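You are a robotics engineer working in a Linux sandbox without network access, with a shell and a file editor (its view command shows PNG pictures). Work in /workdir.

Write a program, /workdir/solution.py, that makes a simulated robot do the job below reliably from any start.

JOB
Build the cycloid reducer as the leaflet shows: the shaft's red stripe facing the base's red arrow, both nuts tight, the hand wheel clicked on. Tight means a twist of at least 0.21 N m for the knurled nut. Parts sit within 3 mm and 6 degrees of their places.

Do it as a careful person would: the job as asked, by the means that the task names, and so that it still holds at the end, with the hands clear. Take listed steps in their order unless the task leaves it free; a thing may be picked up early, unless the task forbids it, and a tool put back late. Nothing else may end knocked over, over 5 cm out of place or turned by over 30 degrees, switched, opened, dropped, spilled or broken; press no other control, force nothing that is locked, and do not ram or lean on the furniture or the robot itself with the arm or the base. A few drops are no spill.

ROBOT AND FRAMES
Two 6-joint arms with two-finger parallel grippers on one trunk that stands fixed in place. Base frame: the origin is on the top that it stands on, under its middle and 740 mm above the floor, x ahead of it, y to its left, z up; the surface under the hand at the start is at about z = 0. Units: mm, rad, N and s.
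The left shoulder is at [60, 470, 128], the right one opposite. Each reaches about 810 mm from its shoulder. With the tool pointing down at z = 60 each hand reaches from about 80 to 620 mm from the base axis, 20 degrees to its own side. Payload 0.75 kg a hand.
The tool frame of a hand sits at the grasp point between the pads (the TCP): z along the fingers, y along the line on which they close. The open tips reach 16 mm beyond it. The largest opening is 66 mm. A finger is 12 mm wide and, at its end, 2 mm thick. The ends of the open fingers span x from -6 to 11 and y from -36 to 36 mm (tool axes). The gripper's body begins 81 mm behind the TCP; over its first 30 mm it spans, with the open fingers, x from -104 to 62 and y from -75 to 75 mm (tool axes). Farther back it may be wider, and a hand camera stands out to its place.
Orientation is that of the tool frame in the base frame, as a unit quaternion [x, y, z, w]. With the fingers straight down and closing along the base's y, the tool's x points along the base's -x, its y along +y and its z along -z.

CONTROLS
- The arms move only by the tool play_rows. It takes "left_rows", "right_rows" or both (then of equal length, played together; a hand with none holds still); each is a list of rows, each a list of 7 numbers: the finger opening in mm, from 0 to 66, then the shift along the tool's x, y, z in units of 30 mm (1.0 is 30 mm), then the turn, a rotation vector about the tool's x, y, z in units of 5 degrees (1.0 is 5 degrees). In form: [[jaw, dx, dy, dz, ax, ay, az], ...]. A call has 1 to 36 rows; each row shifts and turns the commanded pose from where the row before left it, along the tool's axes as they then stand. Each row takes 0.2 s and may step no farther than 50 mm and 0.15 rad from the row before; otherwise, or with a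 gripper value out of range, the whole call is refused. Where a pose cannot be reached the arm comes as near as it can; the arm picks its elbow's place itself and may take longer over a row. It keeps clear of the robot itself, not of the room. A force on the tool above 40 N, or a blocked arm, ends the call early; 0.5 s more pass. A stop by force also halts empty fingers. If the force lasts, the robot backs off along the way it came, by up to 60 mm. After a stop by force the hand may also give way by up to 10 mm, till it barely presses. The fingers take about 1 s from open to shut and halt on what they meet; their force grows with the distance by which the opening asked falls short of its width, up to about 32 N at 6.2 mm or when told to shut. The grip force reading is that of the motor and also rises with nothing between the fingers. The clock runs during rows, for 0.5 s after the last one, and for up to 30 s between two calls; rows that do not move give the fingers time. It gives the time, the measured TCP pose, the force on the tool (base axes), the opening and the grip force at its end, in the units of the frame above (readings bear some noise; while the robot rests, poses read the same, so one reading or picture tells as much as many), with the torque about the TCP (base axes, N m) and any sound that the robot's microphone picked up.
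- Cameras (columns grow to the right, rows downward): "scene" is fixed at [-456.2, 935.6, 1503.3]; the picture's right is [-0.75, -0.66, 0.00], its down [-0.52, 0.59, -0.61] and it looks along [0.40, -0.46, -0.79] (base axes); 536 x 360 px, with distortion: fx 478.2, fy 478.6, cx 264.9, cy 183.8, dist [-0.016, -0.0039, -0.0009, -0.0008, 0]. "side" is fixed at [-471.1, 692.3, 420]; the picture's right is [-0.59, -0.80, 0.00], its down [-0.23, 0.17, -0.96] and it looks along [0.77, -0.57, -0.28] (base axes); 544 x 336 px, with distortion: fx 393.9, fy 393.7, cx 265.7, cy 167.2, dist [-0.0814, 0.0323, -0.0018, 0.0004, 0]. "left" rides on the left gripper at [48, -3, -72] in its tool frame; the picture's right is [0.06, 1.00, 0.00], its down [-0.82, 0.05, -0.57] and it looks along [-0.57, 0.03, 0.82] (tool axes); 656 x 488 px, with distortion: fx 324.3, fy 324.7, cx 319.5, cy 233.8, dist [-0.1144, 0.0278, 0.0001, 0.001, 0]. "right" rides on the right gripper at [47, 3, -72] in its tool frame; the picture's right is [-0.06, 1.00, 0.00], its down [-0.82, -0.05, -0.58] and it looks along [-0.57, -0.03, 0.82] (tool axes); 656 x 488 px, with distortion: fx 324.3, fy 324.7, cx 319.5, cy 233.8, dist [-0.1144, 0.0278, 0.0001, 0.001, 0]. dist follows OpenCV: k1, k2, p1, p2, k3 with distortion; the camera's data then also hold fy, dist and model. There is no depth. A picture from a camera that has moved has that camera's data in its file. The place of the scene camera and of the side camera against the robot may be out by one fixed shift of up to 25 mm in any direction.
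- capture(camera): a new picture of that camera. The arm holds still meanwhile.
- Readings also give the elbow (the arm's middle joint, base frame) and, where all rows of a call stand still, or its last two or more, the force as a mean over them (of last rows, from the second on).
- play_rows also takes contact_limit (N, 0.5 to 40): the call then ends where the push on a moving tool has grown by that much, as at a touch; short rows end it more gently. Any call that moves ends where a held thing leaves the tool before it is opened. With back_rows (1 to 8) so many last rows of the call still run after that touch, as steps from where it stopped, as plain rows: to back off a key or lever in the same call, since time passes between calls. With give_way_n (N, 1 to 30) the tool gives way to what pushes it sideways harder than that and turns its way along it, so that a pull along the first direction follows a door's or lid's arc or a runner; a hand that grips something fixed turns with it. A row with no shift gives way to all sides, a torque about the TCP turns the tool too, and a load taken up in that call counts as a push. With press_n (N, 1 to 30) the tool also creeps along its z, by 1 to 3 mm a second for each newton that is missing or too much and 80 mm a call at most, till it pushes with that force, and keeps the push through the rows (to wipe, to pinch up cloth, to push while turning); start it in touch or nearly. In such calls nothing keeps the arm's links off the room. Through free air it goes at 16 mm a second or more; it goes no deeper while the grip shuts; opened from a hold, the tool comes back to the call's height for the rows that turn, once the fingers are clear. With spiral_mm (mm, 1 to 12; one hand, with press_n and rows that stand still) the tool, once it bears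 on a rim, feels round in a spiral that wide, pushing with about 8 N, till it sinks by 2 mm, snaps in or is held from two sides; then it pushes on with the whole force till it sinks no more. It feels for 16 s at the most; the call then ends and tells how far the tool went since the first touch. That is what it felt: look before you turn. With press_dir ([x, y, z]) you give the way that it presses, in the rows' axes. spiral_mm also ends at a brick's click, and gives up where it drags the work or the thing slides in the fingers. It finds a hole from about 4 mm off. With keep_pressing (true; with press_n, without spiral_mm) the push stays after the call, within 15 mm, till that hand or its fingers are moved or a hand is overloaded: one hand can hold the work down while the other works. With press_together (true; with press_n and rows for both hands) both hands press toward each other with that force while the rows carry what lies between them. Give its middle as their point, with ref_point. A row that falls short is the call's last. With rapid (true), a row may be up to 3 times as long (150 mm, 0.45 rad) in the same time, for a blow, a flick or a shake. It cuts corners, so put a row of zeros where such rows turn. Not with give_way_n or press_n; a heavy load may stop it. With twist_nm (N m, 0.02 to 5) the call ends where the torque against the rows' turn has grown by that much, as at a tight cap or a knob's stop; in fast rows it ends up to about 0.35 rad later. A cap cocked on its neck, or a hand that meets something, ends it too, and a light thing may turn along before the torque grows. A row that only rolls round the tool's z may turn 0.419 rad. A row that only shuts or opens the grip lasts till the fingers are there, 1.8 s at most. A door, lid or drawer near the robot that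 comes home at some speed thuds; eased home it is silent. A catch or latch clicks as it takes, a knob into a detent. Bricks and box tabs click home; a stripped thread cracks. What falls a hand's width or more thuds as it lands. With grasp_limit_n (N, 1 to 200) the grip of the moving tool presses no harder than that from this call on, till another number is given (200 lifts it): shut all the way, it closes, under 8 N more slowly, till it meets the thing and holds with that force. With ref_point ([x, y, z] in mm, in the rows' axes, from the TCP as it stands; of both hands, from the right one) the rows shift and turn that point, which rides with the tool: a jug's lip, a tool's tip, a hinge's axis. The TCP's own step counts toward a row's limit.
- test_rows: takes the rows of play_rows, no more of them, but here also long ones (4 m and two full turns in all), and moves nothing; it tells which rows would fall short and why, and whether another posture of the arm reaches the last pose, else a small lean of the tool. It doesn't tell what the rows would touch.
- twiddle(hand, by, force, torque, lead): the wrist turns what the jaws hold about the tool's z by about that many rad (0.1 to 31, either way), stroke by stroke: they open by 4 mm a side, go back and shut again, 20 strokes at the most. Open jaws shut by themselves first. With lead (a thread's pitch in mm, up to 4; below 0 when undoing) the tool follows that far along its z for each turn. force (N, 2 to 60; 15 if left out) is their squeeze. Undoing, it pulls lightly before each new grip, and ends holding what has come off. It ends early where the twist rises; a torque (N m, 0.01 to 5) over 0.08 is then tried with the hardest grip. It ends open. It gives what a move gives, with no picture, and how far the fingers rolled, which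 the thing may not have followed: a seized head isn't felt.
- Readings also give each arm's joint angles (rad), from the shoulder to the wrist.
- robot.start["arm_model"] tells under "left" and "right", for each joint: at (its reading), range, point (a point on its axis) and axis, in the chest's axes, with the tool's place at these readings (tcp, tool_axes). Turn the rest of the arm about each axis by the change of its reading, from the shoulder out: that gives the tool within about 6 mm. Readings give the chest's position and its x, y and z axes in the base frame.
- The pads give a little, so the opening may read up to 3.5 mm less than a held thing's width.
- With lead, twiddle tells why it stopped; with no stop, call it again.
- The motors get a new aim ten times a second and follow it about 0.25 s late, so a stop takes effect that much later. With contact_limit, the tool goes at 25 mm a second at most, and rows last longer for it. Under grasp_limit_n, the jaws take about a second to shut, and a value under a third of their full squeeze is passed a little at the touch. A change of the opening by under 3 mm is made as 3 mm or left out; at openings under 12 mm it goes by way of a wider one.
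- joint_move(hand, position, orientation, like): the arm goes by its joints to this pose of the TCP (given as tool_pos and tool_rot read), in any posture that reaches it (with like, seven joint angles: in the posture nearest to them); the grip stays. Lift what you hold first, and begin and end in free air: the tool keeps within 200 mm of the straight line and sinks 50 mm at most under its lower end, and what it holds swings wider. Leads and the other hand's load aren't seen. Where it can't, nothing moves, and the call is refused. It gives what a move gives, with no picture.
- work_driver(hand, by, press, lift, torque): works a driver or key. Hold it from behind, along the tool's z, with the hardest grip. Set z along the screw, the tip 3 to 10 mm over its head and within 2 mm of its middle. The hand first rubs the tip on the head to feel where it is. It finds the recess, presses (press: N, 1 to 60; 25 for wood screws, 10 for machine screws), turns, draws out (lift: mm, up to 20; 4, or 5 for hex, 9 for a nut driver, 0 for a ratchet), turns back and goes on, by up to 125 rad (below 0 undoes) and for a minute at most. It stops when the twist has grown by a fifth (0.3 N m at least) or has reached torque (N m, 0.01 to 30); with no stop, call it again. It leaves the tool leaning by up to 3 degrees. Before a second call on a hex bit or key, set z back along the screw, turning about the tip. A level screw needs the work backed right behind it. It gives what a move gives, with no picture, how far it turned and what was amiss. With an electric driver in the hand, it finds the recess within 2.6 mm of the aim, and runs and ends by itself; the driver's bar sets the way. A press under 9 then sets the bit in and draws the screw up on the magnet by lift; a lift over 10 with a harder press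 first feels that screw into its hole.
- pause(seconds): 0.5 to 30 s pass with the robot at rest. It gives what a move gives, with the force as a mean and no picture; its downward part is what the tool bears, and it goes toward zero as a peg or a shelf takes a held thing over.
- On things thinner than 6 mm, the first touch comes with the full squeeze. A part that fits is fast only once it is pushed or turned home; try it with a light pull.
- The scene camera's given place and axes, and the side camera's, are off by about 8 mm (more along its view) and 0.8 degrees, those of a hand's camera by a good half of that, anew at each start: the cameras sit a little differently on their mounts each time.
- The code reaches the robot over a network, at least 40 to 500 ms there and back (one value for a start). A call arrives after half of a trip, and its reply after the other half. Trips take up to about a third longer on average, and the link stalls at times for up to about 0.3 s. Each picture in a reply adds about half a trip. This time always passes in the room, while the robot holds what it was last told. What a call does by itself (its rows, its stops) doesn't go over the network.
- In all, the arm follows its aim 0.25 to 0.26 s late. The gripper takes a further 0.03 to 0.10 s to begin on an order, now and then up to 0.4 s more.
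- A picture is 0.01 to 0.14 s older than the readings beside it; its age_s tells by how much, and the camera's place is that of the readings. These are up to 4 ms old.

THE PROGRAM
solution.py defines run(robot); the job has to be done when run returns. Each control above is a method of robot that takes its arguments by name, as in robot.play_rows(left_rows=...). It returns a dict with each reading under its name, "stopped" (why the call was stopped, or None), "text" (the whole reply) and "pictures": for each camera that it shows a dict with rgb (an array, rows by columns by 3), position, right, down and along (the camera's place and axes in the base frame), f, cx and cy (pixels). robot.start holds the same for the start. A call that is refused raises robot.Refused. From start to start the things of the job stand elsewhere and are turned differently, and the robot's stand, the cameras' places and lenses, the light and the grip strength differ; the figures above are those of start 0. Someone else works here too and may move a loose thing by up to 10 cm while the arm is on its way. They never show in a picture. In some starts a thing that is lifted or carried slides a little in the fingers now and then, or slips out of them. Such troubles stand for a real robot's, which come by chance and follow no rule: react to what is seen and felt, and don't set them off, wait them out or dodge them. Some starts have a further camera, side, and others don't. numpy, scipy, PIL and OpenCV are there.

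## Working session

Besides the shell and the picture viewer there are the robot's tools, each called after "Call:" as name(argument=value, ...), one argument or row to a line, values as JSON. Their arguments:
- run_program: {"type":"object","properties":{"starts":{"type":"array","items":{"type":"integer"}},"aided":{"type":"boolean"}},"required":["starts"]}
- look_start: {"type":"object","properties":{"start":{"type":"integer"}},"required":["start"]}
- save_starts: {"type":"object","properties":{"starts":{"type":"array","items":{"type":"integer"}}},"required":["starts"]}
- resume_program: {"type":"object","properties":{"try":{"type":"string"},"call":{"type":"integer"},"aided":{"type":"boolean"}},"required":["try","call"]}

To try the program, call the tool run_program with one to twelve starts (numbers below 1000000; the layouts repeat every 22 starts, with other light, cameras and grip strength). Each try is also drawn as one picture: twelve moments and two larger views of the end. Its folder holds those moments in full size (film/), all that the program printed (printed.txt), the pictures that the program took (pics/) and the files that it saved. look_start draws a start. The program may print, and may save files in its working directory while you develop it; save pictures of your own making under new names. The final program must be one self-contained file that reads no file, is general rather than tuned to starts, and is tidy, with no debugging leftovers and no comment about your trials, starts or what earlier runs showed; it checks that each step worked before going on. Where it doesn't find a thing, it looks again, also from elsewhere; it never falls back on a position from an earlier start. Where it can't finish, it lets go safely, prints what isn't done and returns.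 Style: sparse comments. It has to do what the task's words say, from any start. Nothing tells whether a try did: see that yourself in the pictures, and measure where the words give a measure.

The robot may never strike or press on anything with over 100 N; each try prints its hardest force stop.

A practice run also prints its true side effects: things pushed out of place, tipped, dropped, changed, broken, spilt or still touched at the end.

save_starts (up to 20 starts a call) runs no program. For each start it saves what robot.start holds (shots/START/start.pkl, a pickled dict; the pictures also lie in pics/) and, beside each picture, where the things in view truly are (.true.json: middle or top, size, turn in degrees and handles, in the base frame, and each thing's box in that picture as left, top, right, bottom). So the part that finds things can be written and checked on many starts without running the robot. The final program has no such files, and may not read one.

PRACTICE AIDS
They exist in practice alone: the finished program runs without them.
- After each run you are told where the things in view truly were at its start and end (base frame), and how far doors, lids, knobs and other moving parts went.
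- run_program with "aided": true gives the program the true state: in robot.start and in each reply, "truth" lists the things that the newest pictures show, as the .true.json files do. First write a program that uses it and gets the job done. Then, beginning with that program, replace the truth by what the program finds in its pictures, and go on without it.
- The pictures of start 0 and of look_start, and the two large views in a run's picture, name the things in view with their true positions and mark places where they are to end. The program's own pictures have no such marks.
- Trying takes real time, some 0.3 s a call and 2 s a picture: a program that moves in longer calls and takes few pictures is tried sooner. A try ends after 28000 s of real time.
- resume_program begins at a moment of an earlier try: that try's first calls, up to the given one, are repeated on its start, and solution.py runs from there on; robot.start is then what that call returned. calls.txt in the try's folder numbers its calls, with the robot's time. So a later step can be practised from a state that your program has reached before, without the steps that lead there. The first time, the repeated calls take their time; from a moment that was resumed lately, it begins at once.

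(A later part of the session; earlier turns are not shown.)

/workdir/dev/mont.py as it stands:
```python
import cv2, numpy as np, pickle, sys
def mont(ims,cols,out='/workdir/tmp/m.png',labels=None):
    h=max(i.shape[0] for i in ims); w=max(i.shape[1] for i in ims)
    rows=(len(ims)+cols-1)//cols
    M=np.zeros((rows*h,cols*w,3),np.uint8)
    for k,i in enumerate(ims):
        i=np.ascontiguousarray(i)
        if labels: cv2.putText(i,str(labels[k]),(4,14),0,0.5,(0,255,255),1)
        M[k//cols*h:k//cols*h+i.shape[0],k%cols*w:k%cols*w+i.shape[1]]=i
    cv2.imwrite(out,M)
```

```bash
cd /workdir; cat src/40_find.py src/41_spot.py src/50_plan.py
```

```text
# ---------------------------------------------------------------- finding things

ON_TABLE = (6, 6, 0, 0, 0, 0)


def tints(view):
    """Per pixel, against the table's own colour: log green/red, log blue/green and log brightness."""
    if view.tints is None:
        r, g, b = np.moveaxis(2 * np.log(view.soft), 2, 0)
        tint = np.dstack([g - r, b - g, g])
        some = tint[::4, ::4][view.hidden[::4, ::4] == 0]
        teal = some[(some[:, 0] > 0.22) & (abs(some[:, 1]) < 0.3)]
        view.tints = tint - np.median(teal if len(teal) > 200 else some, axis=0)
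    return view.tints


def foreign(view):
    """From -1 on the bare table to 1 on anything else."""
    tint = tints(view)
    return np.clip((np.hypot(tint[..., 0], tint[..., 1]) - 0.25) / 0.1, -1, 1).astype(np.float32)


def plan_view(view, values, z, step=4):
    """A picture's values laid out on the level z, 0 where it shows nothing; and the places of the cells."""
    eye = view.camera[:3, 3]
    offsets = np.arange(-500, 501, step)
    grid = np.dstack([*np.meshgrid(eye[0] + offsets, eye[1] + offsets), np.full((len(offsets),) * 2, z)])
    X = apply(inv(view.camera), grid.reshape(-1, 3))
    uv = view.lens.project(X)
    shown = (view.shows(uv) & (X[:, 2] > 0.5 * norm(X[:, :2], axis=1))).reshape(grid.shape[:2])
    laid = cv2.remap(values, uv.reshape(*shown.shape, 2).astype(np.float32), None, cv2.INTER_LINEAR)
    return laid * shown, grid


def find_rectangle(view, length, width, z):
    """Where something of this size stands out best from the table around it: pose and merit up to 2."""
    laid, grid = plan_view(view, foreign(view), z)
    x, y = np.meshgrid(*[np.arange(-160, 161, 4)] * 2)
    best = (0, None)
    for yaw in np.radians(np.arange(0, 180, 5)):
        out = np.maximum(abs(x * math.cos(yaw) + y * math.sin(yaw)) - length / 2,
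                         abs(y * math.cos(yaw) - x * math.sin(yaw)) - width / 2)
        inside, band = out < -2, (out > 6) & (out < 26)
        kernel = (inside / inside.sum() - band / band.sum()).astype(np.float32)
        merit = cv2.filter2D(laid, -1, kernel, borderType=cv2.BORDER_CONSTANT)
        i = np.unravel_index(merit.argmax(), merit.shape)
        if merit[i] > best[0]:
            best = (merit[i], frame((*grid[i][:2], 0), rz(yaw)))
    return best[1], best[0]


def nearby(step):
    return [(x * step, y * step, 0, 0, 0, 0) for x, y in sorted(itertools.product((0, -1, 1), repeat=2), key=norm)]


def find_base(view, shape):
    """The base's fit in a picture, from no knowledge of its place; None if it isn't there."""
    middle, merit = find_rectangle(view, 200, 144, 10)
    if merit < 0.9:
        return None
    fits = []
    for turn in (0, math.pi):
        guess = middle @ frame(R=rz(turn)) @ frame((0, 6, 0))
        rough = view.search(shape, guess, (10, 10, 10, 2, 2, 4), nearby(6), 0.75)
        fits.append(view.fit(shape, rough.pose, (10, 10, 20, 5, 5, 4), (4, 3, 2, 2)))
    fit = max(fits, key=lambda f: f.score)
    return fit if fit.score > 0.6 and fit.count > 200 else None


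class Sighting:
    """The base as one picture shows it, in the camera's frame."""

    def __init__(self, view, fit):
        self.arm, self.q, self.seen = view.arm, view.q, inv(view.camera) @ fit.pose
        doubt = np.linalg.inv(fit.information + 1e-4 * np.eye(6)) + np.diag([0.3, 0.3, 0.3, 0.1, 0.1, 0.1]) ** 2
        self.weight = np.linalg.cholesky(np.linalg.inv(doubt)).T

    def base(self, errors=None):
        return self.arm.true_pose(self.q, errors) @ self.arm.mount @ self.seen


def calibrate(arms, sightings):
    """Fits the arms' reading errors so that all sightings agree on one level base; returns its pose."""
    spread = np.radians([0.5, 0.6, 0.6, 2, 2.5, 2.5, 0.2, 0.2, 0.6, 0.6])
    first = sightings[0].base()

    def unpack(x):
        return ({arm: x[3 + 10 * i:13 + 10 * i] * spread for i, arm in enumerate(arms)},
                frame((first[0, 3] + x[0], first[1, 3] + x[1], 0), rz(heading(first) + x[2] / 50)))

    def misses(x):
        errors, base = unpack(x)
        return np.concatenate([x[3:], *(s.weight @ untwist(inv(base) @ s.base(errors[s.arm])) for s in sightings)])

    errors, base = unpack(least_squares(misses, np.zeros(3 + 10 * len(arms)), loss="soft_l1", f_scale=2).x)
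    for arm in arms:
        arm.errors = errors[arm]
    return base


def colour_masks(view):
    u, v, light = np.moveaxis(tints(view), 2, 0)
    red = (u < -0.9) & (v > -0.3)
    grey = (u < -0.24) & (abs(v) < 0.22) & ~red
    masks = dict(red=red, yellow=(v < -0.25) & (u < -0.05), green=(v < -0.25) & (u >= -0.05), blue=(v > 0.2) & ~red,
                 grey=grey, black=grey & (light < -0.45), white=grey & (light > 0.1))
    masks.update(steel=grey | red, table=np.hypot(u, v) < 0.25)
    return {name: mask & (view.hidden == 0) for name, mask in masks.items()}


def on_level(view, uv, z):
    ray = view.camera[:3, :3] @ view.lens.rays[int(round(uv[1])), int(round(uv[0]))]
    return view.camera[:3, 3] + ray * (z - view.camera[2, 3]) / min(ray[2], -1e-3)


class Spot:
    """A part of some kind as seen in one picture."""

    def __init__(self, kind, pose, merit, view):
        self.kind, self.pose, self.merit, self.view = kind, pose, merit, view


def table_around(view, masks, kind, pose, gap):
    """The share of bare table on a band round a part."""
    def grown(by):
        return view.silhouette(kind.shape.solids + (0, 0, by, 0, 0), pose) > 0
    band = grown(gap + 6) & ~grown(gap) & (view.hidden == 0)
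    return masks["table"][band].mean() if band.any() else 0


def judge(view, masks, kind, fit, blob):
    """From 0 to 1: how well edges, colour and extent speak for this part at this pose."""
    body = view.silhouette(kind.shape.solids, fit.pose) > 0
    shown = body & (view.hidden == 0)
    if shown.sum() < 0.6 * body.sum() or not shown.any():
        return 0
    if kind.colour != "blue" and masks["blue"][shown].mean() > 0.12:
        return 0
    if kind is SHAFT and masks["red"][shown].sum() < 3:
        return 0
    within = cv2.dilate(body.astype(np.uint8), np.ones((5, 5), np.uint8))[blob].mean()
    return fit.score * min(1, masks[kind.colour][shown].mean() / kind.share) * min(1, within / 0.9)


def spot_parts(view, kinds, near=None, within=130):
    """The upright parts of these kinds that a picture shows on the table."""
    masks, spots = colour_masks(view), []
    for colour in {kind.colour for kind in kinds}:
        mask = cv2.morphologyEx(masks[colour].astype(np.uint8), cv2.MORPH_CLOSE, np.ones((3, 3), np.uint8))
        count, labels, stats, middles = cv2.connectedComponentsWithStats(mask)
        for i, kind in itertools.product(range(1, count), kinds):
            if kind.colour != colour or stats[i, cv2.CC_STAT_AREA] < 25:
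                continue
            at = on_level(view, middles[i], kind.level + kind.middle)
            way = at - view.camera[:3, 3]
            if norm(way) > 560 or norm(way[:2]) > -1.4 * way[2] or (near is not None and norm(at[:2] - near) > within):
                continue
            guess = frame((at[0], at[1], kind.level))
            if not 0.4 * kind.share < stats[i, cv2.CC_STAT_AREA] / (view.silhouette(kind.shape.solids, guess).sum() + 1) < 1.7:
                continue
            if table_around(view, masks, kind, guess, 10) < 0.3:
                continue
            fit = fit_upright(view, kind, guess)
            merit = judge(view, masks, kind, fit, labels == i)
            merit *= min(1, table_around(view, masks, kind, fit.pose, 8 if kind is BAR else 3) / 0.6)
            if merit > 0.3:
                spots.append(Spot(kind, fit.pose, merit, view))
    return spots


def fit_upright(view, kind, guess):
    reach = float(np.clip(1500 / norm(guess[:3, 3] - view.camera[:3, 3]), 4, 10))
    if kind.symmetry:
        turns = np.arange(0, 360 / kind.symmetry, {DISC: 10.3, SHAFT: 60}.get(kind, 10))
        fits = [view.fit(kind.shape, guess @ frame(R=rz(math.radians(a))), (6, 6, 0, 0, 0, 10), (reach, 4, 3, 2)) for a in turns]
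        guess = max(fits, key=lambda f: f.score).pose
    spread = (6, 6, 1, 0, 0, 10 if kind.symmetry else 0)
    return view.search(kind.shape, guess, spread, nearby(min(4, kind.radius / 3)), 0.8, (reach, 4, 3, 2, 2))


def find_leaflet(views):
    """Upright cylinders that hold the leaning leaflet: found by the white strip whose foot borders on the table."""
    xs, ys = np.arange(400, 720, 5), np.arange(-600, 600, 5)
    grid = np.dstack([*np.meshgrid(xs, ys), np.zeros((len(ys), len(xs)))]).reshape(-1, 3)
    white, table = np.zeros((2, len(grid)), bool)
    for view in views:
        uv = view.pixels(grid)
        shown = view.shows(uv) & (apply(inv(view.camera), grid)[:, 2] > 100)
        col, row = np.round(uv[shown]).astype(int).T
        white[shown] |= colour_masks(view)["white"][row, col]
        table[shown] |= foreign(view)[row, col] < -0.9
    shape = (len(ys), len(xs))
    labels, count = ndimage.label(ndimage.binary_opening(
        ndimage.binary_closing(white.reshape(shape), iterations=3) & ~table.reshape(shape), iterations=2))
    if count == 0:
        return np.zeros((0, 5))
    sheet = labels == np.bincount(labels.ravel())[1:].argmax() + 1
    y, x = ys[sheet.any(1)], xs[sheet.argmax(1)][sheet.any(1)]
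    pairs = [(i, j) for i in range(0, len(y), 3) for j in range(i + 8, len(y), 3)]
    slopes = [(i, (x[j] - x[i]) / (y[j] - y[i])) for i, j in pairs]
    straight = [(abs(x - x[i] - s * (y - y[i])) < 9) for i, s in slopes if abs(s) < 0.8]
    if not straight:
        return np.zeros((0, 5))
    foot = max(straight, key=np.sum)
    slope, offset = np.polyfit(y[foot], x[foot], 1)
    back = np.array([1, -slope]) / math.hypot(1, slope)
    return np.array([(*((offset + slope * t, t) + back * d), 20, 0, 1.45 * (d - 5))
                     for t in np.arange(y[foot].min() + 5, y[foot].max() + 10, 20) for d in range(20, 190, 20)])


# ---------------------------------------------------------------- planning
# An obstacle is a column on the table: x, y, radius, top.

PAD = 12.0
SHAFT_TOP = 104.0
TILTS = np.radians([0, 10, -10, 20, -20, 30, -30])
YAWS = np.radians(np.arange(0, 360, 15))
RELAY = 25.0
NEVER = 1000.0


def hand_points(gap):
    """Points on the gripper's hull, in the tool frame."""
    points = []
    for z in (16, 11, 4, -5, -18, -33, -49, -65, -81):
        back = 16 - z
        for x in np.linspace(-4 - 0.31 * back, 10 + 0.19 * back, 3 + back // 25):
            for y in np.linspace(min(0.1 * back, 5), 2.5 + 0.43 * back, 2 + back // 30):
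                points += [(x, gap / 2 + y, z), (x, -gap / 2 - y, z)]
    points += itertools.product((-32, -11, 11, 32), range(-75, 76, 15), (-81,))
    points += itertools.product((-104, -86, -68, -50), (-30, -10, 10, 30), (-81, -125))
    points += itertools.product((36, 49, 62), (-16, 0, 16), (-58, -86))
    points += itertools.product((-35, 0, 35), (-40, 40), (-120, -160, -200))
    return np.array(points, float)


def columns(solids, T):
    low, high = apply(T, solids[:, [0, 1, 3]]), apply(T, solids[:, [0, 1, 4]])
    if lean(T) < 20:
        return np.c_[high[:, :2], solids[:, 2], high[:, 2] + 1]
    ends = np.vstack([low, (low + high) / 2, high])
    radii = np.tile(solids[:, 2], 3)
    return np.c_[ends[:, :2], radii, ends[:, 2] + radii * math.sin(math.radians(lean(T)))]


def clearance(X, obstacles):
    near = obstacles[norm(obstacles[:, :2] - X[:, :2].mean(0), axis=1) < obstacles[:, 2] + 200]
    beside = np.hypot(X[:, :1] - near[:, 0], X[:, 1:2] - near[:, 1]) - near[:, 2]
    above = X[:, 2:] - near[:, 3]
    return np.where((beside > 0) & (above > 0), np.hypot(beside, above), np.maximum(beside, above)).min(initial=60)


def grasp_pose(kind, foot, yaw, tilt):
    """The tool's pose round an upright part."""
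    R = downward(yaw, tilt)
    at = foot + (0, 0, kind.grip + 16 - PAD + 6 * abs(math.sin(tilt)))
    return frame(at - R @ (0 if kind is NUT else 3, 0, PAD), R)


def pose_cost(arm, T, hull, obstacles, rise):
    """How awkward a tool pose is that must be reached from `rise` above."""
    if min(arm.slack(T), arm.slack(shifted(T, z=rise))) < 0:
        return NEVER
    q = arm.joints(T)
    room = clearance(apply(T, hull), obstacles)
    if room < 0.5:
        return NEVER
    stretch = max(0, 0.75 - arm.joints(shifted(T, z=rise))[2])
    return max(0, 9 - room) ** 2 / 4 + 15 * stretch + 0.3 * abs(q[5]) + 4 * max(0, abs(q[5]) - 2.6) + abs(q[3])


class Part:
    def __init__(self, kind, pose, merit=1.0):
        self.kind, self.pose, self.merit = kind, pose, merit
        self.failed = []

    @property
    def at(self):
        return self.pose[:2, 3]

    def columns(self):
        return columns(self.kind.shape.solids, self.pose)


class Seat:
    """Where a part belongs, in the base's frame. Coming down, its foot passes `top` and may catch at each of `gates`."""

    def __init__(self, kind, at, z, gates, top=None, turn=0.0):
        self.kind, self.pose, self.z = kind, frame((*at, z), rz(turn)), z
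        self.gates, self.top = gates, top or gates[0]


def seats():
    """The leaflet's steps in their order."""
    return [[Seat(BEARING, (0, 0), 14, [19.5])],
            [Seat(SHAFT, (0, 0), 16, [32])],
            [Seat(ROLLER, at, 32, [49.5]) for at in PINS],
            [Seat(BUSH, CAM, 35, [59.5], SHAFT_TOP)],
            [Seat(DISC, CAM, 35, [59, 50], SHAFT_TOP, -math.pi / 2)],
            [Seat(TUBE, at, 14, [88]) for at in STUDS],
            [Seat(BAR, (0, 0), 62, [88], SHAFT_TOP)],
            [Seat(GUIDE, (0, 0), 62, [SHAFT_TOP, 72])],
            [Seat(NUT, at, 72, [88]) for at in STUDS],
            [Seat(WHEEL, (0, 0), 90, [SHAFT_TOP])]]


class Move:
    """One way to carry a part: the arm, and the tool's yaw and tilt where it takes the part."""

    def __init__(self, cost=NEVER, arm=None, yaw=0.0, tilt=0.0):
        self.cost, self.arm, self.yaw, self.tilt = cost, arm, yaw, tilt


class Planner:
    """Weighs grasps against the obstacles as they stand now."""

    def __init__(self, job):
        self.job, self.known = job, {}

    def cost(self, arm, kind, foot, yaw, tilt, rise, without=None, opening=14):
        key = (arm, kind, *foot, round(wrap(yaw), 2), tilt, rise, without)
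            if (kind, opening) not in self.known:
                self.known[kind, opening] = hand_points(kind.width + opening)
            if without not in self.known:
                self.known[without] = self.job.obstacles(without)
            self.known[key] = pose_cost(arm, grasp_pose(kind, foot, yaw, tilt), self.known[kind, opening],
                                        self.known[without], rise)

    def picks(self, arm, part, tilt):
        yaws = heading(part.pose) + np.array([0, math.pi]) if part.kind is BAR else YAWS
        for yaw in yaws:
            cost = self.cost(arm, part.kind, part.pose[:3, 3], yaw, tilt, part.kind.height - part.kind.grip + 8, part)
            cost += sum(30 for a, y, t in part.failed if a is arm and abs(wrap(yaw - y)) < 0.3 and abs(t - tilt) < 0.1)
            if cost < NEVER:
                yield cost + 20 * abs(tilt), yaw

    def put(self, arm, part, goal, rise, yaw, tilt, symmetry):
        """The least cost of setting down a part that was taken at this yaw."""
        yaws = YAWS
        if symmetry:
            yaws = yaw - heading(part.pose) + heading(goal) + 2 * math.pi / symmetry * np.arange(symmetry)
        return min(self.cost(arm, part.kind, goal[:3, 3], y, tilt, rise, part, 6) for y in yaws)

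    def direct(self, part, goal, rise, tilts, symmetry, arms=None):
        best = Move()
        for tilt, arm in itertools.product(tilts, arms or self.job.arms):
            if best.cost < 20 * abs(tilt):
                break
            for cost, yaw in sorted(self.picks(arm, part, tilt)):
                if cost > best.cost:
                    break
                cost += self.put(arm, part, goal, rise, yaw, tilt, symmetry)
                if cost < best.cost:
                    best = Move(cost, arm, yaw, tilt)
                if not symmetry:
                    break
        return best

    def to_seat(self, part, seat):
        goal, rise = self.job.base @ seat.pose, seat.top + 8 - seat.z
        tilts = {NUT: TILTS[:1], BAR: TILTS[:3], WHEEL: TILTS[:3], SHAFT: TILTS}.get(part.kind, TILTS[:5])
        best = self.direct(part, goal, rise, tilts, part.kind.symmetry)
        if part.kind is SHAFT and best.cost > 8:
            unturned = self.direct(part, goal, rise, tilts, 0)
            best = unturned if unturned.cost + 5 < best.cost else best
        return best

    def relay(self, part, seat):
        """A move to a free place on the table from which the part can go straight to its seat."""
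        obstacles = self.job.obstacles(part)
        places = np.array(list(itertools.product(range(100, 461, 20), range(-400, 401, 20))), float)
        room = (norm(places[:, None] - obstacles[:, :2], axis=2) - obstacles[:, 2]).min(1) - part.kind.radius
        far = np.max([norm(places - arm.shoulder[:2], axis=1) for arm in self.job.arms], axis=0)
        merit = np.minimum(room, 45) - 0.25 * np.maximum(far - 520, 0) - 0.02 * norm(places - part.at, axis=1)
        best = (NEVER, None, None)
        for place in places[np.argsort(-merit)][room[np.argsort(-merit)] > 15][:40:2]:
            goal = frame((*place, 0), part.pose[:3, :3])
            move = self.direct(part, goal, 20, TILTS, 0)
            if move.cost < best[0]:
                home, part.pose = part.pose, goal
                total = move.cost + self.to_seat(part, seat).cost
                part.pose = home
                best = min(best, (total, move, goal), key=lambda b: b[0])
            if best[0] < 12:
                break
        return best
```

```bash
cd /workdir; cat src/60_cell.py dev/core.py dev/dry.py
```

```text
# ---------------------------------------------------------------- the workplace

# Where the left hand looks over the table from: x, y, yaw and tilt. The right hand's are mirrored.
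SURVEY = [(270, 130, -90, -25), (170, 260, -100, -20), (370, 280, -80, -25), (300, 500, -90, -25), (300, 430, 60, -25)]
POLE = [(0, 0, 46, 50), (0, 0, 36, 95), (-12, 0, 24, 140), (-35, 0, 24, 400), (-70, 0, 24, 600)]
ARM_FOOT = [(102, 12), (96, 128), (86, 190), (62, 400)]
PLATE_COLUMNS = [(x, y, 14, 0, 13) for x in range(-88, 89, 16) for y in range(-66, 55, 15)] + [(0, 0, 21, 0, 19)]


class Cell:
    """The arms, what stands on the table, and the ways between."""

    def __init__(self, robot):
        self.robot = robot
        self.arms = [Arm(robot, "left"), Arm(robot, "right")]
        self.base, self.shape, self.sightings = None, bare_base(), []
        self.loose, self.built = [], []
        self.fixed = np.array(POLE + [(*arm.shoulder[:2], *column) for arm in self.arms for column in ARM_FOOT], float)

    def obstacles(self, without=None):
        rows = [self.fixed, *(part.columns() for part in self.loose if part is not without)]
        if self.base is not None:
            rows.append(columns(np.vstack([self.shape.solids, PLATE_COLUMNS]), self.base))
        return np.vstack(rows)

    @staticmethod
    def outward(arm, T):
        """A step that takes a pose away from the arm's own foot or from the pole, where either is near."""
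        for middle, near in ((arm.shoulder[:2], 260), (np.zeros(2), 240)):
            way = T[:2, 3] - middle
            if norm(way) < near:
                return way / norm(way) * (near - norm(way))
        return np.zeros(2)

    def route(self, arm, goal, load=None):
        """Up, across and down to the goal, no higher than the obstacles call for."""
        hull, obstacles, start = hand_points(arm.jaw), self.obstacles(), arm.pose
        hull = hull if load is None else np.vstack([hull, load])

        def room(poses):
            return min(clearance(apply(T, hull), obstacles) for T in poses)

        best = (-math.inf,)
        for height, wide in sorted(itertools.product(range(65, 270, 15), (0, 1)), key=lambda c: c[0] + 50 * c[1]):
            A, B = (shifted(T, z=max(0, height - apply(T, hull)[:, 2].min())) for T in (start, goal))
            A2, B2 = (shifted(T, *wide * self.outward(arm, T)) for T in (A, B))
            across = arm.arc(A2, B2)
            if wide:
                across = [arm.eased(T) for T in between(A, A2)] + across + [arm.eased(T) for T in between(B2, B)]
            spare = room(across) - max(min(18, room([A, B]) - 2), 8 if height < 110 else 1)
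            if spare > best[0] + 1 or spare > 0:
                best = (spare, A, across, B)
            if spare > 0:
                break
        _, A, across, B = best
        up = [arm.eased(T) for T in between(start, A, 20)] if A[2, 3] > start[2, 3] + 1 else []
        down = [arm.eased(T) for T in between(B, goal, 20)] if B[2, 3] > goal[2, 3] + 1 else []
        return up + up[-1:] + across + down

    def go(self, arm, goal, jaw=None, load=None):
        if not arm.follow(self.route(arm, goal, load), jaw):
            note("STOP", arm.reply["text"])
            raise Trouble(f"the {arm.name} arm was stopped on its way: {arm.reply['stopped'] or 'out of reach'}")

    def park(self, arm):
        if arm.pose[1, 3] * arm.side < 480 or arm.pose[2, 3] < 200:
            self.go(arm, frame((*(arm.shoulder[:2] + polar(250, 0.3 * arm.side)), 240), downward(0.3 * arm.side)), OPEN)

    def travel(self, arm, goal, jaw=None, load=None):
        self.park(self.arms[1 - self.arms.index(arm)])
        self.go(arm, arm.eased(goal), jaw, load)

    def look(self, arm):
        view = arm.look()
        if arm.gap > 60 and len(arm.mount_fits) < 7:
            arm.check_mount(view)
        return view.hide_fingers()

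    def nearer_arm(self, at):
        return min(self.arms, key=lambda arm: norm(at - arm.shoulder[:2]))

    def look_at(self, arm, at, height=250, roll=0.0, jaw=OPEN, load=None):
        """A picture of a place on the table from above."""
        way = at - arm.shoulder[:2]
        waist = arm.side * np.clip(arm.side * azimuth(way), -1.25, 0.6)
        stand = arm.shoulder[:2] + polar(np.clip(norm(way), 250, 430), waist)
        stand[0] = min(stand[0], 400)
        R = tipped(at - stand, math.atan2(norm(at - stand), height + 80)) @ downward(waist + roll, -0.3)
        self.travel(arm, frame((*stand, height), R), jaw, load)
        return self.look(arm)

    def survey(self):
        views = []
        for arm in self.arms:
            for x, y, yaw, tilt in SURVEY:
                self.travel(arm, frame((x, y * arm.side, 280), downward(*np.radians([yaw * arm.side, tilt]))), OPEN)
                views.append(self.look(arm))
                self.note_base(views[-1])
            if self.sightings:
                views += [self.view_base(arm, 0, 70), self.view_base(arm, 1.2 * arm.side, 40)]
        for at in itertools.product((260, 400, 120), (0, 180, -180)):
            if self.base is None and self.note_base(self.look_at(self.nearer_arm(at), np.array(at), 280)):
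                views += [self.view_base(arm, roll * arm.side, 60) for arm in self.arms for roll in (0, 1.2)]
        if self.base is None:
            raise Trouble("the base was not found")
        self.fixed = np.vstack([self.fixed, find_leaflet(views)[:, [0, 1, 2, 4]]])
        self.take_stock([spot for view in views for spot in spot_parts(view, KINDS)])

    def note_base(self, view):
        fit = find_base(view, self.shape)
        if fit:
            self.sightings.append(Sighting(view, fit))
            self.base = calibrate(self.arms, self.sightings)
        return fit

    def view_base(self, arm, roll, back):
        yaw = azimuth(self.base[:2, 3] - arm.shoulder[:2]) + roll
        self.travel(arm, frame((*(self.base[:2, 3] - polar(back, yaw)), 170), downward(yaw)), OPEN)
        view = self.look(arm)
        fit = view.search(self.shape, self.base, (8, 8, 8, 2, 2, 2), nearby(5), 0.7)
        if fit.score > 0.6:
            self.sightings.append(Sighting(view, view.fit(self.shape, fit.pose, (9, 9, 9, 3, 3, 3), (3, 2, 2))))
            self.base = calibrate(self.arms, self.sightings)
        return view

    def find_base_again(self, arm, load=None):
        for roll in (0, 1.2, -1.2):
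            fit = find_base(self.look_at(arm, self.base[:2, 3], 250, roll, None, load), self.shape)
            if fit:
                note("base again", untwist(inv(self.base) @ fit.pose), fit.score)
                self.base = levelled(fit.pose)
                return
        raise Trouble("the base is not where it was")

    def lacking(self, kind):
        return kind.count - sum(thing.kind is kind for thing in self.loose + self.built)

    def take_stock(self, spots):
        for spot in sorted(spots, key=lambda s: -s.merit):
            at, taken = spot.pose[:2, 3], self.obstacles()
            taken = taken[taken[:, 3] > spot.kind.level + 0.5]
            free = (norm(taken[:, :2] - at, axis=1) > taken[:, 2] + 5).all()
            if free and -130 < at[0] < 640 and abs(at[1]) < 720 and self.lacking(spot.kind):
                self.loose.append(Part(spot.kind, spot.pose, spot.merit))
                note("found", spot.kind.name, at, spot.merit)

    def search(self, kind, places):
        """Looks at one place after another till a missing part of this kind is found."""
        before = self.lacking(kind)
        for i, at in enumerate(places):
            self.take_stock(spot_parts(self.look_at(self.nearer_arm(at), at, roll=(0, 1.3, -1.3)[i % 3]), [kind]))
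            if self.lacking(kind) < before:
                return True
        return False
import glob,pickle,sys,time,re
for _f in sorted(glob.glob('/workdir/src/*.py')): exec(compile(open(_f).read(),_f,'exec'))
np.set_printoptions(precision=2,suppress=True,linewidth=200)
sys.path.insert(0,'/workdir/dev')
from mont import mont
class Rec:
    """records calls"""
    def __init__(s,robot): s.robot=robot; s.start=robot.start; s.Refused=robot.Refused; s.log=[]; s.tag=''
    def __getattr__(s,name):
        def call(**kw):
            r=getattr(s.robot,name)(**kw)
            s.log.append(dict(name=name,kw=kw,r=r,tag=s.tag,wall=time.time())); return r
        return call
    def save(s,**extra): pickle.dump(dict(start=s.start,log=s.log,base=s.base,**extra),open('log.pkl','wb'))
class Still:
    """offline stand-in"""
    def __init__(s,start): s.start=start
    def capture(s,camera): return s.start
def draw(view,shape,T,k=2,box=None,im=None,col=(0,255,0)):
    if im is None: im=cv2.resize((255*(view.rgb[:,:,::-1]/255.)**0.7).astype(np.uint8),None,fx=k,fy=k,interpolation=cv2.INTER_CUBIC)
    E=shape.edges((inv(T)@view.camera)[:3,3]); uv=view.pixels(apply(T,E[:,:3])); ok=view.shows(uv)
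    for p in uv[ok]: cv2.circle(im,tuple(np.round(((p+.5)*k-.5)*8).astype(int)),7,col,-1,cv2.LINE_AA,3)
    if box is not None:
        h,w=view.hidden.shape; c=np.clip(uv[ok].mean(0) if ok.any() else uv.mean(0),box/2,[w-box/2,h-box/2]); x0,y0=((c-box/2)*k).astype(int)
        im=im[y0:y0+int(box*k),x0:x0+int(box*k)]
    return im
def replay(path):
    """arms and views of a recorded run"""
    d=pickle.load(open(path+'/log.pkl','rb')); A={h:Arm(Still(d['start']),h) for h in('left','right')}; V=[]
    for l in d['log']:
        if l['name']=='capture':
            h=l['kw']['camera']; v=View(A[h],l['r']['pictures'][h]); v.tag=l['tag']; V.append(v)
        elif 'left_tool_pos' in l['r']:
            for a in A.values(): a.read(l['r'])
    return d,A,V
REC=[None]
def note(*a):
    r=REC[0]; t=' '.join(str(round(x,2)) if isinstance(x,float) else str(x) for x in a)
    if r is None: print(t); return
    t=' | '.join(l for l in t.split('\n') if not re.match(r'(left|right)_(tool|joint|elbow|grip|finger)|chest',l))
    r.tag=t; open('notes.txt','a').write(f'[{len(r.log)+r.base}] {t}\n')
class _P(pickle.Pickler):
    def persistent_id(s,o):
        if isinstance(o,Rec): return 'robot'
        if isinstance(o,Kind): return 'k:'+o.name
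        if isinstance(o,Lens): return 'l:'+o.hand
def dump_job(job,name=None):
    for a in job.arms:
        a.lens.hand=a.name
        if not hasattr(job,'_l'): pickle.dump(a.lens.__dict__,open(f'lens_{a.name}.pkl','wb'))
    job._l=1; r=job.robot; n=len(r.log)+r.base
    _P(open(f'job{n}.pkl','wb')).dump(job); note('== state',n)
def load_job(folder,n,robot):
    class U(pickle.Unpickler):
        def persistent_load(s,i):
            if i=='robot': return robot
            if i[0]=='k': return [k for k in KINDS if k.name==i[2:]][0]
            l=Lens.__new__(Lens); l.__dict__=pickle.load(open(f'{folder}/lens_{i[2:]}.pkl','rb')); return l
    job=U(open(f'{folder}/job{n}.pkl','rb')).load(); del job._l
    if robot is not None: robot.base=n
    return job
Rec.base=0
def rectify(view,T,z,half=25,k=8):
    """picture laid on the plane z of frame T; x right, y up"""
    g=(np.arange(2*half*k)+.5)/k-half
    X=np.dstack([*np.meshgrid(g,-g),np.full((len(g),)*2,z)]).reshape(-1,3)
    uv=view.pixels(apply(T,X)).reshape(len(g),len(g),2).astype(np.float32)
    im=cv2.remap((255*(view.rgb[:,:,::-1]/255.)**0.7).astype(np.uint8),uv,None,cv2.INTER_CUBIC)
    for t in range(-half,half+1,5):
        for s in range(-half,half+1,5): cv2.circle(im,(int((t+half)*k),int((s+half)*k)),2 if t==0 or s==0 else 1,(0,255,255),-1)
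    return im
def refine(make,p0,items,spread=(2,2,2,2,2,4),rounds=5,reach=3,sig=1.5):
    """items: (view,pose[,spread]); jointly fits shape numbers and poses"""
    p=np.array(p0,float); poses=[i[1] for i in items]; P0=list(poses); xs=[np.zeros(6) for i in items]
    sp=[np.array(i[2] if len(i)>2 else spread,float)+1e-4 for i in items]
    for r in range(rounds):
        rows=[];rhs=[];n=len(p); sc=[]
        for k,(view,*_) in enumerate(items):
            T=inv(view.camera)@P0[k]@twist(xs[k]); eye=inv(T)[:3,3]
            def alle(pp):
                s=make(pp); return s,np.vstack([s.fixed,*(flanks(so,eye) for so in s.turned)])
            s,E=alle(p); vis=unhidden(E[:,:3],eye,s.solids)
            X=apply(T,E[:,:3]); vis&=view.shows(view.lens.project(X))&(X[:,2]>20)
            f=view.match(E[vis],T,reach)
            if f is None: continue
            X,uv,out,w=f
            res=lambda XX,TT:((view.lens.project(apply(TT,XX))-uv)*out).sum(1)
            r0=res(X,T); J=np.zeros((len(X),n+6*len(items)))
            for i in range(n):
                E2=alle(p+0.01*np.eye(n)[i])[1]
                if len(E2)==len(E): J[:,i]=(res(E2[vis,:3],T)-r0)/0.01
            for i in range(6): J[:,n+6*k+i]=(res(X,inv(view.camera)@P0[k]@twist(xs[k]+0.01*np.eye(6)[i]))-r0)/0.01
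            W=np.sqrt(w/(1+(r0/max(0.7,2*0.7**r))**2)**2); rows.append(J*W[:,None]); rhs.append(-r0*W); sc.append(((w>.3)&(abs(r0)<.8)).mean())
        pr=np.r_[np.full(n,sig),*sp]; cur=np.r_[p-p0,*xs]
        A=np.vstack(rows+[np.diag(1/pr)]); d=np.linalg.lstsq(A,np.concatenate(rhs+[-cur/pr]),rcond=None)[0]
        p+=d[:n]
        for k in range(len(items)): xs[k]=xs[k]+d[n+6*k:n+6*k+6]
    sd=np.sqrt(np.diag(np.linalg.inv(A.T@A)))[:n]
    return p,sd,[P@twist(x) for P,x in zip(P0,xs)],xs,np.array(sc)
def views_of(folder,n):
    """views of a run, with the calibration of job state n"""
    job=load_job(folder,n,None); d=pickle.load(open(folder+'/log.pkl','rb')); A={a.name:a for a in job.arms}; V={}
    base=d.get('base',0)
    for i,l in enumerate(d['log']):
        if l['name']=='capture':
            h=l['kw']['camera']; v=View(A[h],l['r']['pictures'][h]).hide_fingers(); V[i+1+base]=v
        elif 'left_tool_pos' in l['r']:
            for a in A.values(): a.read(l['r'])
    return job,V,d
_LOGS={}
def log_of(folder):
    if folder not in _LOGS: _LOGS.clear(); _LOGS[folder]=pickle.load(open(folder+'/log.pkl','rb'))
    return _LOGS[folder]
def crop(folder,n,box=(228,120,200,200),k=1.6,gamma=0.6):
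    d=log_of(folder); l=d['log'][n-1-d.get('base',0)]; im=list(l['r']['pictures'].values())[0]['rgb'][:,:,::-1]; x,y,w,h=box
    im=cv2.resize((255*(im[y:y+h,x:x+w]/255.)**gamma).astype(np.uint8),None,fx=k,fy=k,interpolation=cv2.INTER_CUBIC)
    cv2.putText(im,f'{folder[-2:]}:{n}',(4,14),0,0.5,(0,255,255),1); return im
def view_at(folder,n):
    """job as it stood before call n, and that call's view"""
    d=log_of(folder); b=d.get('base',0)
    m=max(k for k in (int(re.search(r'job(\d+)',f)[1]) for f in glob.glob(folder+'/job*.pkl')) if k<n or k==32)
    job=load_job(folder,m,None)
    for l in d['log'][:n-b][::-1]:
        if 'left_tool_pos' in l['r']:
            for a in job.arms: a.read(l['r'])
            break
    l=d['log'][n-1-b]; h=l['kw']['camera']; arm=[a for a in job.arms if a.name==h][0]
    v=View(arm,l['r']['pictures'][h]).hide_fingers(); v.truth=l['r'].get('truth',[]); return job,v
def joints_of(folder):
    """per play_rows call: number, hand, commanded joint path, measured joints, reply"""
    d=log_of(folder); A={h:Arm(Still(d['start']),h) for h in('left','right')}; cmd={}; out=[]
    for i,l in enumerate(d['log']):
        r=l['r']
        if l['name']=='joint_move':
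            h=l['kw']['hand']; cmd[h]=frame(l['kw']['position'],Rotation.from_quat(l['kw']['orientation']).as_matrix()); A[h].read(r)
        elif l['name']=='play_rows':
            h='left' if 'left_rows' in l['kw'] else 'right'; a=A[h]; P=[]; q0=a.q.copy(); a.read(r)
            if h not in cmd: continue
            for row in l['kw'][h+'_rows']:
                cmd[h]=cmd[h]@twist(np.r_[np.array(row[1:4])*30,np.array(row[4:])*5]); P.append(a.ik(cmd[h]))
            out.append(dict(n=i+1+d.get('base',0),h=h,P=np.array(P),q0=q0,q=a.q.copy(),r=r,tag=l['tag'],arm=a))
            if r['stopped'] or 'out of reach' in r['text']: del cmd[h]
        elif l['name']=='twiddle': cmd.pop(l['kw']['hand'],None)
    return out
"""offline dry run: exact kinematics, stubbed vision"""
import sys,json,os
exec(open('/workdir/dev/core.py').read())
NAMES={'ball bearing':BEARING,'cam shaft':SHAFT,'brass roller':ROLLER,'cam bush':BUSH,'lobed disc':DISC,'spacer tube':TUBE,'bridge bar':BAR,'flanged guide':GUIDE}
class Fake:
    class Refused(Exception): pass
    def __init__(s,start):
        s.start=start; s.t=0; s.n=0; s.pics=0; s.width=0; s.bad=[]
    def attach(s,arms):
        s.A={a.name:a for a in arms}; s.q={a.name:a.q.copy() for a in arms}; s.cmd={a.name:a.fk(a.q) for a in arms}; s.gap={a.name:66. for a in arms}
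    def reply(s,text=''):
        s.n+=1; r=dict(stopped=None,text=text)
        for h,a in s.A.items():
            T=a.fk(s.q[h]); r.update({h+'_tool_pos':T[:3,3].tolist(),h+'_tool_rot':Rotation.from_matrix(T[:3,:3]).as_quat().tolist(),h+'_finger_gap':s.gap[h],h+'_force':[0,0,0],h+'_grip_force':20,h+'_wrist_torque':[0,0,0]})
        return r
    def to(s,h,T):
        a=s.A[h]; aim=a.ik(T); lag=a.lag(aim)-a.drag
        if norm(a.fk(aim)[:3,3]-T[:3,3])>2 or abs(aim[5])>3.05 or abs(aim[5]-s.q[h][5])>1 or aim[4]>2.199 or abs(aim[3])>3.05 or aim[2]>3.1: s.bad.append((s.n,h,aim.round(2))); return False
        s.cmd[h]=T; s.q[h]=np.clip(s.q[h],aim+lag[0],aim+lag[1]); return True
    def play_rows(s,left_rows=None,right_rows=None,**kw):
        h='left' if left_rows else 'right'; rows=left_rows or right_rows; assert 0<len(rows)<=36; s.t+=0.75
        for r in rows:
            assert 0<=r[0]<=66 and norm(r[1:4])*30<=50 and np.radians(norm(r[4:])*5)<=0.15,r
            s.t+=0.2; s.gap[h]=max(r[0],s.width-0.9) if r[0]==0 else r[0]
            if not s.to(h,s.cmd[h]@twist(np.r_[np.array(r[1:4])*30,np.array(r[4:])*5])): return s.reply('out of reach')
            X=apply(s.A[h].fk(s.q[h]),hand_points(s.gap[h])); c=clearance(X,JOB[0].obstacles())
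            if c<-2.5 and JOB[0].base is not None and JOB[0].loose: s.bad.append((s.n,'hit',round(c,1),s.cmd[h][:3,3].round(),TAG[0]))
        r=s.reply('click' if TAG[0].startswith('  foot') and JOB[0].hold and JOB[0].hold.kind is WHEEL and JOB[0].hold.foot()[2]<96 else ''); r['sound']='click'; return r
    def joint_move(s,hand,position,orientation): s.t+=1; s.to(hand,frame(position,Rotation.from_quat(orientation).as_matrix())); return s.reply()
    def twiddle(s,hand,**kw): s.t+=30; s.gap[hand]=36; r=s.reply('tight'); r['stopped']='tight'; return r
    def pause(s,seconds): s.t+=seconds; return s.reply()
    def capture(s,camera):
        s.n+=1; s.pics+=1; a=s.A[camera]; T=a.fk(s.q[camera])@a.listed_mount; p=dict(s.start['pictures'][camera]); p.update(position=T[:3,3],right=T[:3,0],down=T[:3,1],along=T[:3,2]); return dict(pictures={camera:p})
JOB=[None]; TAG=['']; LOG=[]
def note(*a): TAG[0]=' '.join(map(str,a)); LOG.append(TAG[0])
def dump_job(j): pass
def _init(self,arm,picture): self.arm=arm; self.gap=arm.gap; self.q=arm.ik(camera_pose(picture)@inv(arm.listed_mount)); self.lens=arm.lens
View.__init__=_init; View.hide_fingers=lambda s:s; View.hide=lambda s,*a:None; Arm.check_mount=lambda s,v:None
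View.fit=lambda s,shape,guess,*a,**k:Fit(guess,np.zeros(6),0.9,100,np.eye(6)); 
def _search(s,shape,guess,*a,**k):
    if shape is SHAFT_END and ERR: return Fit(guess@frame(R=rz(ERR.pop())),np.zeros(6),0.9,100)
    return Fit(guess,np.zeros(6),0.9,100,np.eye(6))
View.search=_search; ERR=[]
def spot_parts(view,kinds,near=None,within=130): return [Spot(p.kind,p.pose,1,view) for p in JOB[0].loose if p.kind in kinds and (near is None or norm(p.at-near)<within)]
_close=Job.close_on
def close_on(self,arm,goal,kind,*a,**k): self.robot.width=kind.width; return _close(self,arm,goal,kind,*a,**k)
Job.close_on=close_on
def layout(n):
    if os.path.exists('/workdir/tmp/layouts.pkl'):
        L=pickle.load(open('/workdir/tmp/layouts.pkl','rb'))
        if n in L: return L[n]
    T=max((json.load(open(f))['things'] for f in glob.glob(f'/workdir/shots/{n}/pics/*.true.json')),key=len); parts=[]
    for t in T:
        P=frame((*t['centre'][:2],t['foot_top_z'][0]),rz(math.radians(t['yaw'])))
        if t['name']=='reducer base': base=P@frame((0,6,0))
        elif t['name'] in NAMES: parts.append((NAMES[t['name']].name,P))
    return base,parts,np.zeros((0,4))
def dry(n):
    start=pickle.load(open(f'/workdir/shots/{n}/start.pkl','rb')); r=Fake(start); job=JOB[0]=Job(r); r.attach(job.arms); LOG.clear(); ERR[:]=[0.2,0.2]
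    job.base,parts,leaf=layout(n); K={k.name:k for k in KINDS}; job.loose=[Part(K[k],P) for k,P in parts]; job.fixed=np.vstack([job.fixed,leaf])
    for k in KINDS[:-1]:
        while job.lacking(k):
            places,room=job.free_places(k.radius); job.loose.append(Part(k,frame((*places[(np.minimum(room,50)+np.random.rand(len(room))).argmax()],0))))
    t=time.time()
    try: job.assemble(); res='ok'
    except Trouble as e: res=f'FAIL {e}'
    bad={}
    for b in r.bad: bad.setdefault(b[0],b)
    print(n,res,f'calls {r.n} pics {r.pics} sim {r.t:.0f} cpu {time.time()-t:.0f}','relays',sum(l.startswith('  set down') for l in LOG),'tilted',sum(l.startswith('pick') and not re.search(r' -?0\.\] off',l) for l in LOG),[l[:70] for l in LOG if l.startswith('TROUBLE')],flush=True)
    for b in list(bad.values())[:5]: print('    ',*[str(x)[:60] for x in b])
if __name__=='__main__':
    for n in sys.argv[1:]: np.random.seed(0); dry(int(n))
    if len(sys.argv)==2: open('/workdir/tmp/dry.txt','w').write('\n'.join(LOG))
```

```bash
cd /workdir; ls runs/ | tail -20; ls tmp | head -80; ls pics | head; du -sh runs; df -h /workdir | tail -1; sed -n 1,80p runs/013_start49/notes.txt | cut -c1-200
```

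```text
008_start19
009_start22
009_start23
009_start25
009_start26
009_start27
009_start31
009_start32
009_start36
009_start39
009_start42
010_start19
011_start19
012_start19
013_start44
013_start49
013_start52
013_start57
013_start61
013_start65
__pycache__
a.py
all.py
b.py
basefits.pkl
basefits2.pkl
c.py
cal9.pkl
cover.py
d.py
d1.txt
d2.txt
dry.txt
e.py
f.py
g.py
h.py
i.py
j.py
k.py
l.py
m.png
m2.png
mounts.pkl
n.py
o.py
p.py
sets.pkl
1.9G	runs
/dev/vda        252G  3.7G   78G   5% /
[32] found stand [350.78 111.79] 1.0
[32] found roller [280.95 120.8 ] 1.0
[32] found roller [ 417.3  -116.07] 1.0
[32] found roller [ 187.91 -225.95] 1.0
[32] found bush [252.88  62.95] 1.0
[32] found roller [ 146.87 -328.43] 0.98
[32] found roller [ 179.96 -417.46] 0.97
[32] found roller [ 386.88 -229.38] 0.97
[32] found tube [396.47 -79.34] 0.96
[32] found tube [452.06 409.16] 0.96
[32] found nut [ 200.07 -364.51] 0.96
[32] found roller [ 266.32 -386.87] 0.94
[32] found nut [ 329.93 -547.66] 0.92
[32] found bearing [ 64.3  298.24] 0.9
[32] found bar [ 334.27 -312.86] 0.89
[32] found guide [361.65  -5.02] 0.88
[32] found disc [ 82.09 176.04] 0.88
[32] found wheel [256.34 296.39] 0.87
[32] found roller [ 266.87 -282.39] 0.86
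[32] == state 32
[35] pick bearing left [270.   0.] off [-0.   -0.04  0.21] score 0.82
[38]   miss [-0.14 -0.26 -0.38 -0.03 -0.08  0.19] gap 29.1 force 26.0
[40]   held [-0.64  0.01  0.29  0.4   0.03  0.  ] 0.92 116
[40]   base [-1.04 -0.46  0.76 -0.04  0.65  0.12] 0.76 244
[40]   foot [ 2.29 -1.66 31.58] [-2.5, 9.7, -4.6]
[44]   lined up [ 0.08 -0.38 22.88] cost 11.7
[46]   held [ 0.15 -0.02  0.09  0.16 -0.21  0.  ] 0.8 116
[46]   base [ 0.34 -0.03  0.11 -0.06 -0.05 -0.09] 0.72 174
[46]   foot [ 0.45 -0.18 14.49] [3.4, -10.3, 1.1]
[48] == state 48
[78] found shaft [374.65 165.27] 0.81
[80] TROUBLE the shaft is not where it was
[80] == state 80
[119] found shaft [374.42 165.07] 0.82
[121] pick shaft left [315. -10.] off [1.33 0.23 0.82] score 0.79
[126]   miss [ 0.27  0.08 -0.17  0.01 -0.14 -0.04] gap 11.2 force 26.0
[129]   held [-0.93 -0.02  0.5  -0.08 -0.31 -0.71] 0.79 112
[129]   base [-1.74  0.07  0.82  0.11  0.68  0.09] 0.8 244
[129]   foot [ 3.48  1.45 40.12] [2.9, -13.3, 0.7]
[137]   lined up [ 2.06 -0.43 32.74] cost 1.8
[139]   held [-0.11  0.03  0.08  0.18  0.97 -0.41] 0.83 114
[139]   base [ 0.1   0.05  0.07 -0.03  0.02  0.04] 0.82 226
[139]   foot [ 0.69 -0.08 24.04] [5.8, -14.5, 0.8]
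[141]   held [-0.21 -0.06  0.8  -0.   -0.4  -0.72] 0.88 113
[141]   base [-0.04 -0.18 -0.02  0.   -0.05  0.01] 0.79 222
[141]   foot [ 0.42  0.01 17.54] [2.9, -6.3, 1.6]
[143]   held [ 0.13  0.03  0.18 -0.31 -1.7  -0.89] 0.8 110
[143]   base [ 0.15 -0.19 -0.35 -0.01  0.02  0.01] 0.78 224
[143]   foot [ 0.37  0.04 18.  ] [6.8, -18.5, 6.5]
[149]   shaft -0.8 [-0.23  0.12  0.51  0.    0.   -0.8 ] 0.94 50 base 0.78
[149] == state 149
[151] pick roller right [45.  0.] off [ 1.02  0.23 -0.52] score 0.84
[157]   miss [-0.39  0.85  0.12  0.19 -0.01 -0.08] gap 12.7 force 25.9
[159]   held [0.29 0.02 0.68 0.   0.18 0.  ] 0.85 34
[159]   base [-0.07 -0.34  0.44 -0.49 -0.08 -0.35] 0.69 234
[159]   foot [ 1.52  1.31 61.25] [-3.4, -5.2, -4.7]
[167]   lined up [ 0.02 -0.2  51.53] cost 3.1
[169]   held [ 0.04  0.03 -0.07 -0.08 -0.02  0.  ] 0.89 35
[169]   base [ 0.11  0.07 -0.15  0.06 -0.04  0.07] 0.62 214
[169]   foot [ 0.75 -0.36 43.96] [1.2, 4.9, -1.0]
[171]   held [-0.13 -0.08  0.37  0.08 -0.15  0.  ] 0.91 34
[171]   base [-0.   -0.05  0.23  0.07  0.17 -0.08] 0.61 158
[171]   foot [ 1.29 -0.28 32.45] [0.8, 3.0, -0.2]
[173] == state 173
[175] pick roller right [60.  0.] off [ 0.58  1.79 -0.49] score 0.88
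[179]   miss [ 0.79 -0.07 -0.17  0.07  0.24 -0.01] gap 12.7 force 26.4
[181]   held [ 0.34  0.01  0.83 -0.09  0.4   0.  ] 0.89 36
[181]   base [ 0.16 -0.51  0.51 -0.15  0.14 -0.1 ] 0.78 240
[181]   foot [-1.5  -1.13 65.45] [-3.0, -9.1, -3.9]
[189]   lined up [ 0.63 -0.61 53.15] cost 2.7
[191]   held [-0.03 -0.04  0.16  0.07  0.86  0.  ] 0.94 36
[191]   base [ 0.18  0.07 -0.27 -0.05 -0.01  0.03] 0.69 219
[191]   foot [ 0.73 -0.12 45.03] [-0.2, -1.4, 0.0]
[193]   held [-0.16  0.01  0.33 -0.05  0.1   0.  ] 0.94 35
[193]   base [-0.1  -0.23 -0.04 -0.07 -0.06  0.  ] 0.8 171
[193]   foot [ 0.9   0.03 32.58] [-0.6, 2.6, 1.3]
[195] == state 195
[198] pick roller left [300.   0.] off [0.82 0.4  0.07] score 0.88
[207]   miss [ 0.74 -0.62  0.33 -0.07  0.05  0.14] gap 12.7 force 26.3
[209]   held [-0.61 -0.07  1.03  0.07 -0.21  0.  ] 0.91 35
```

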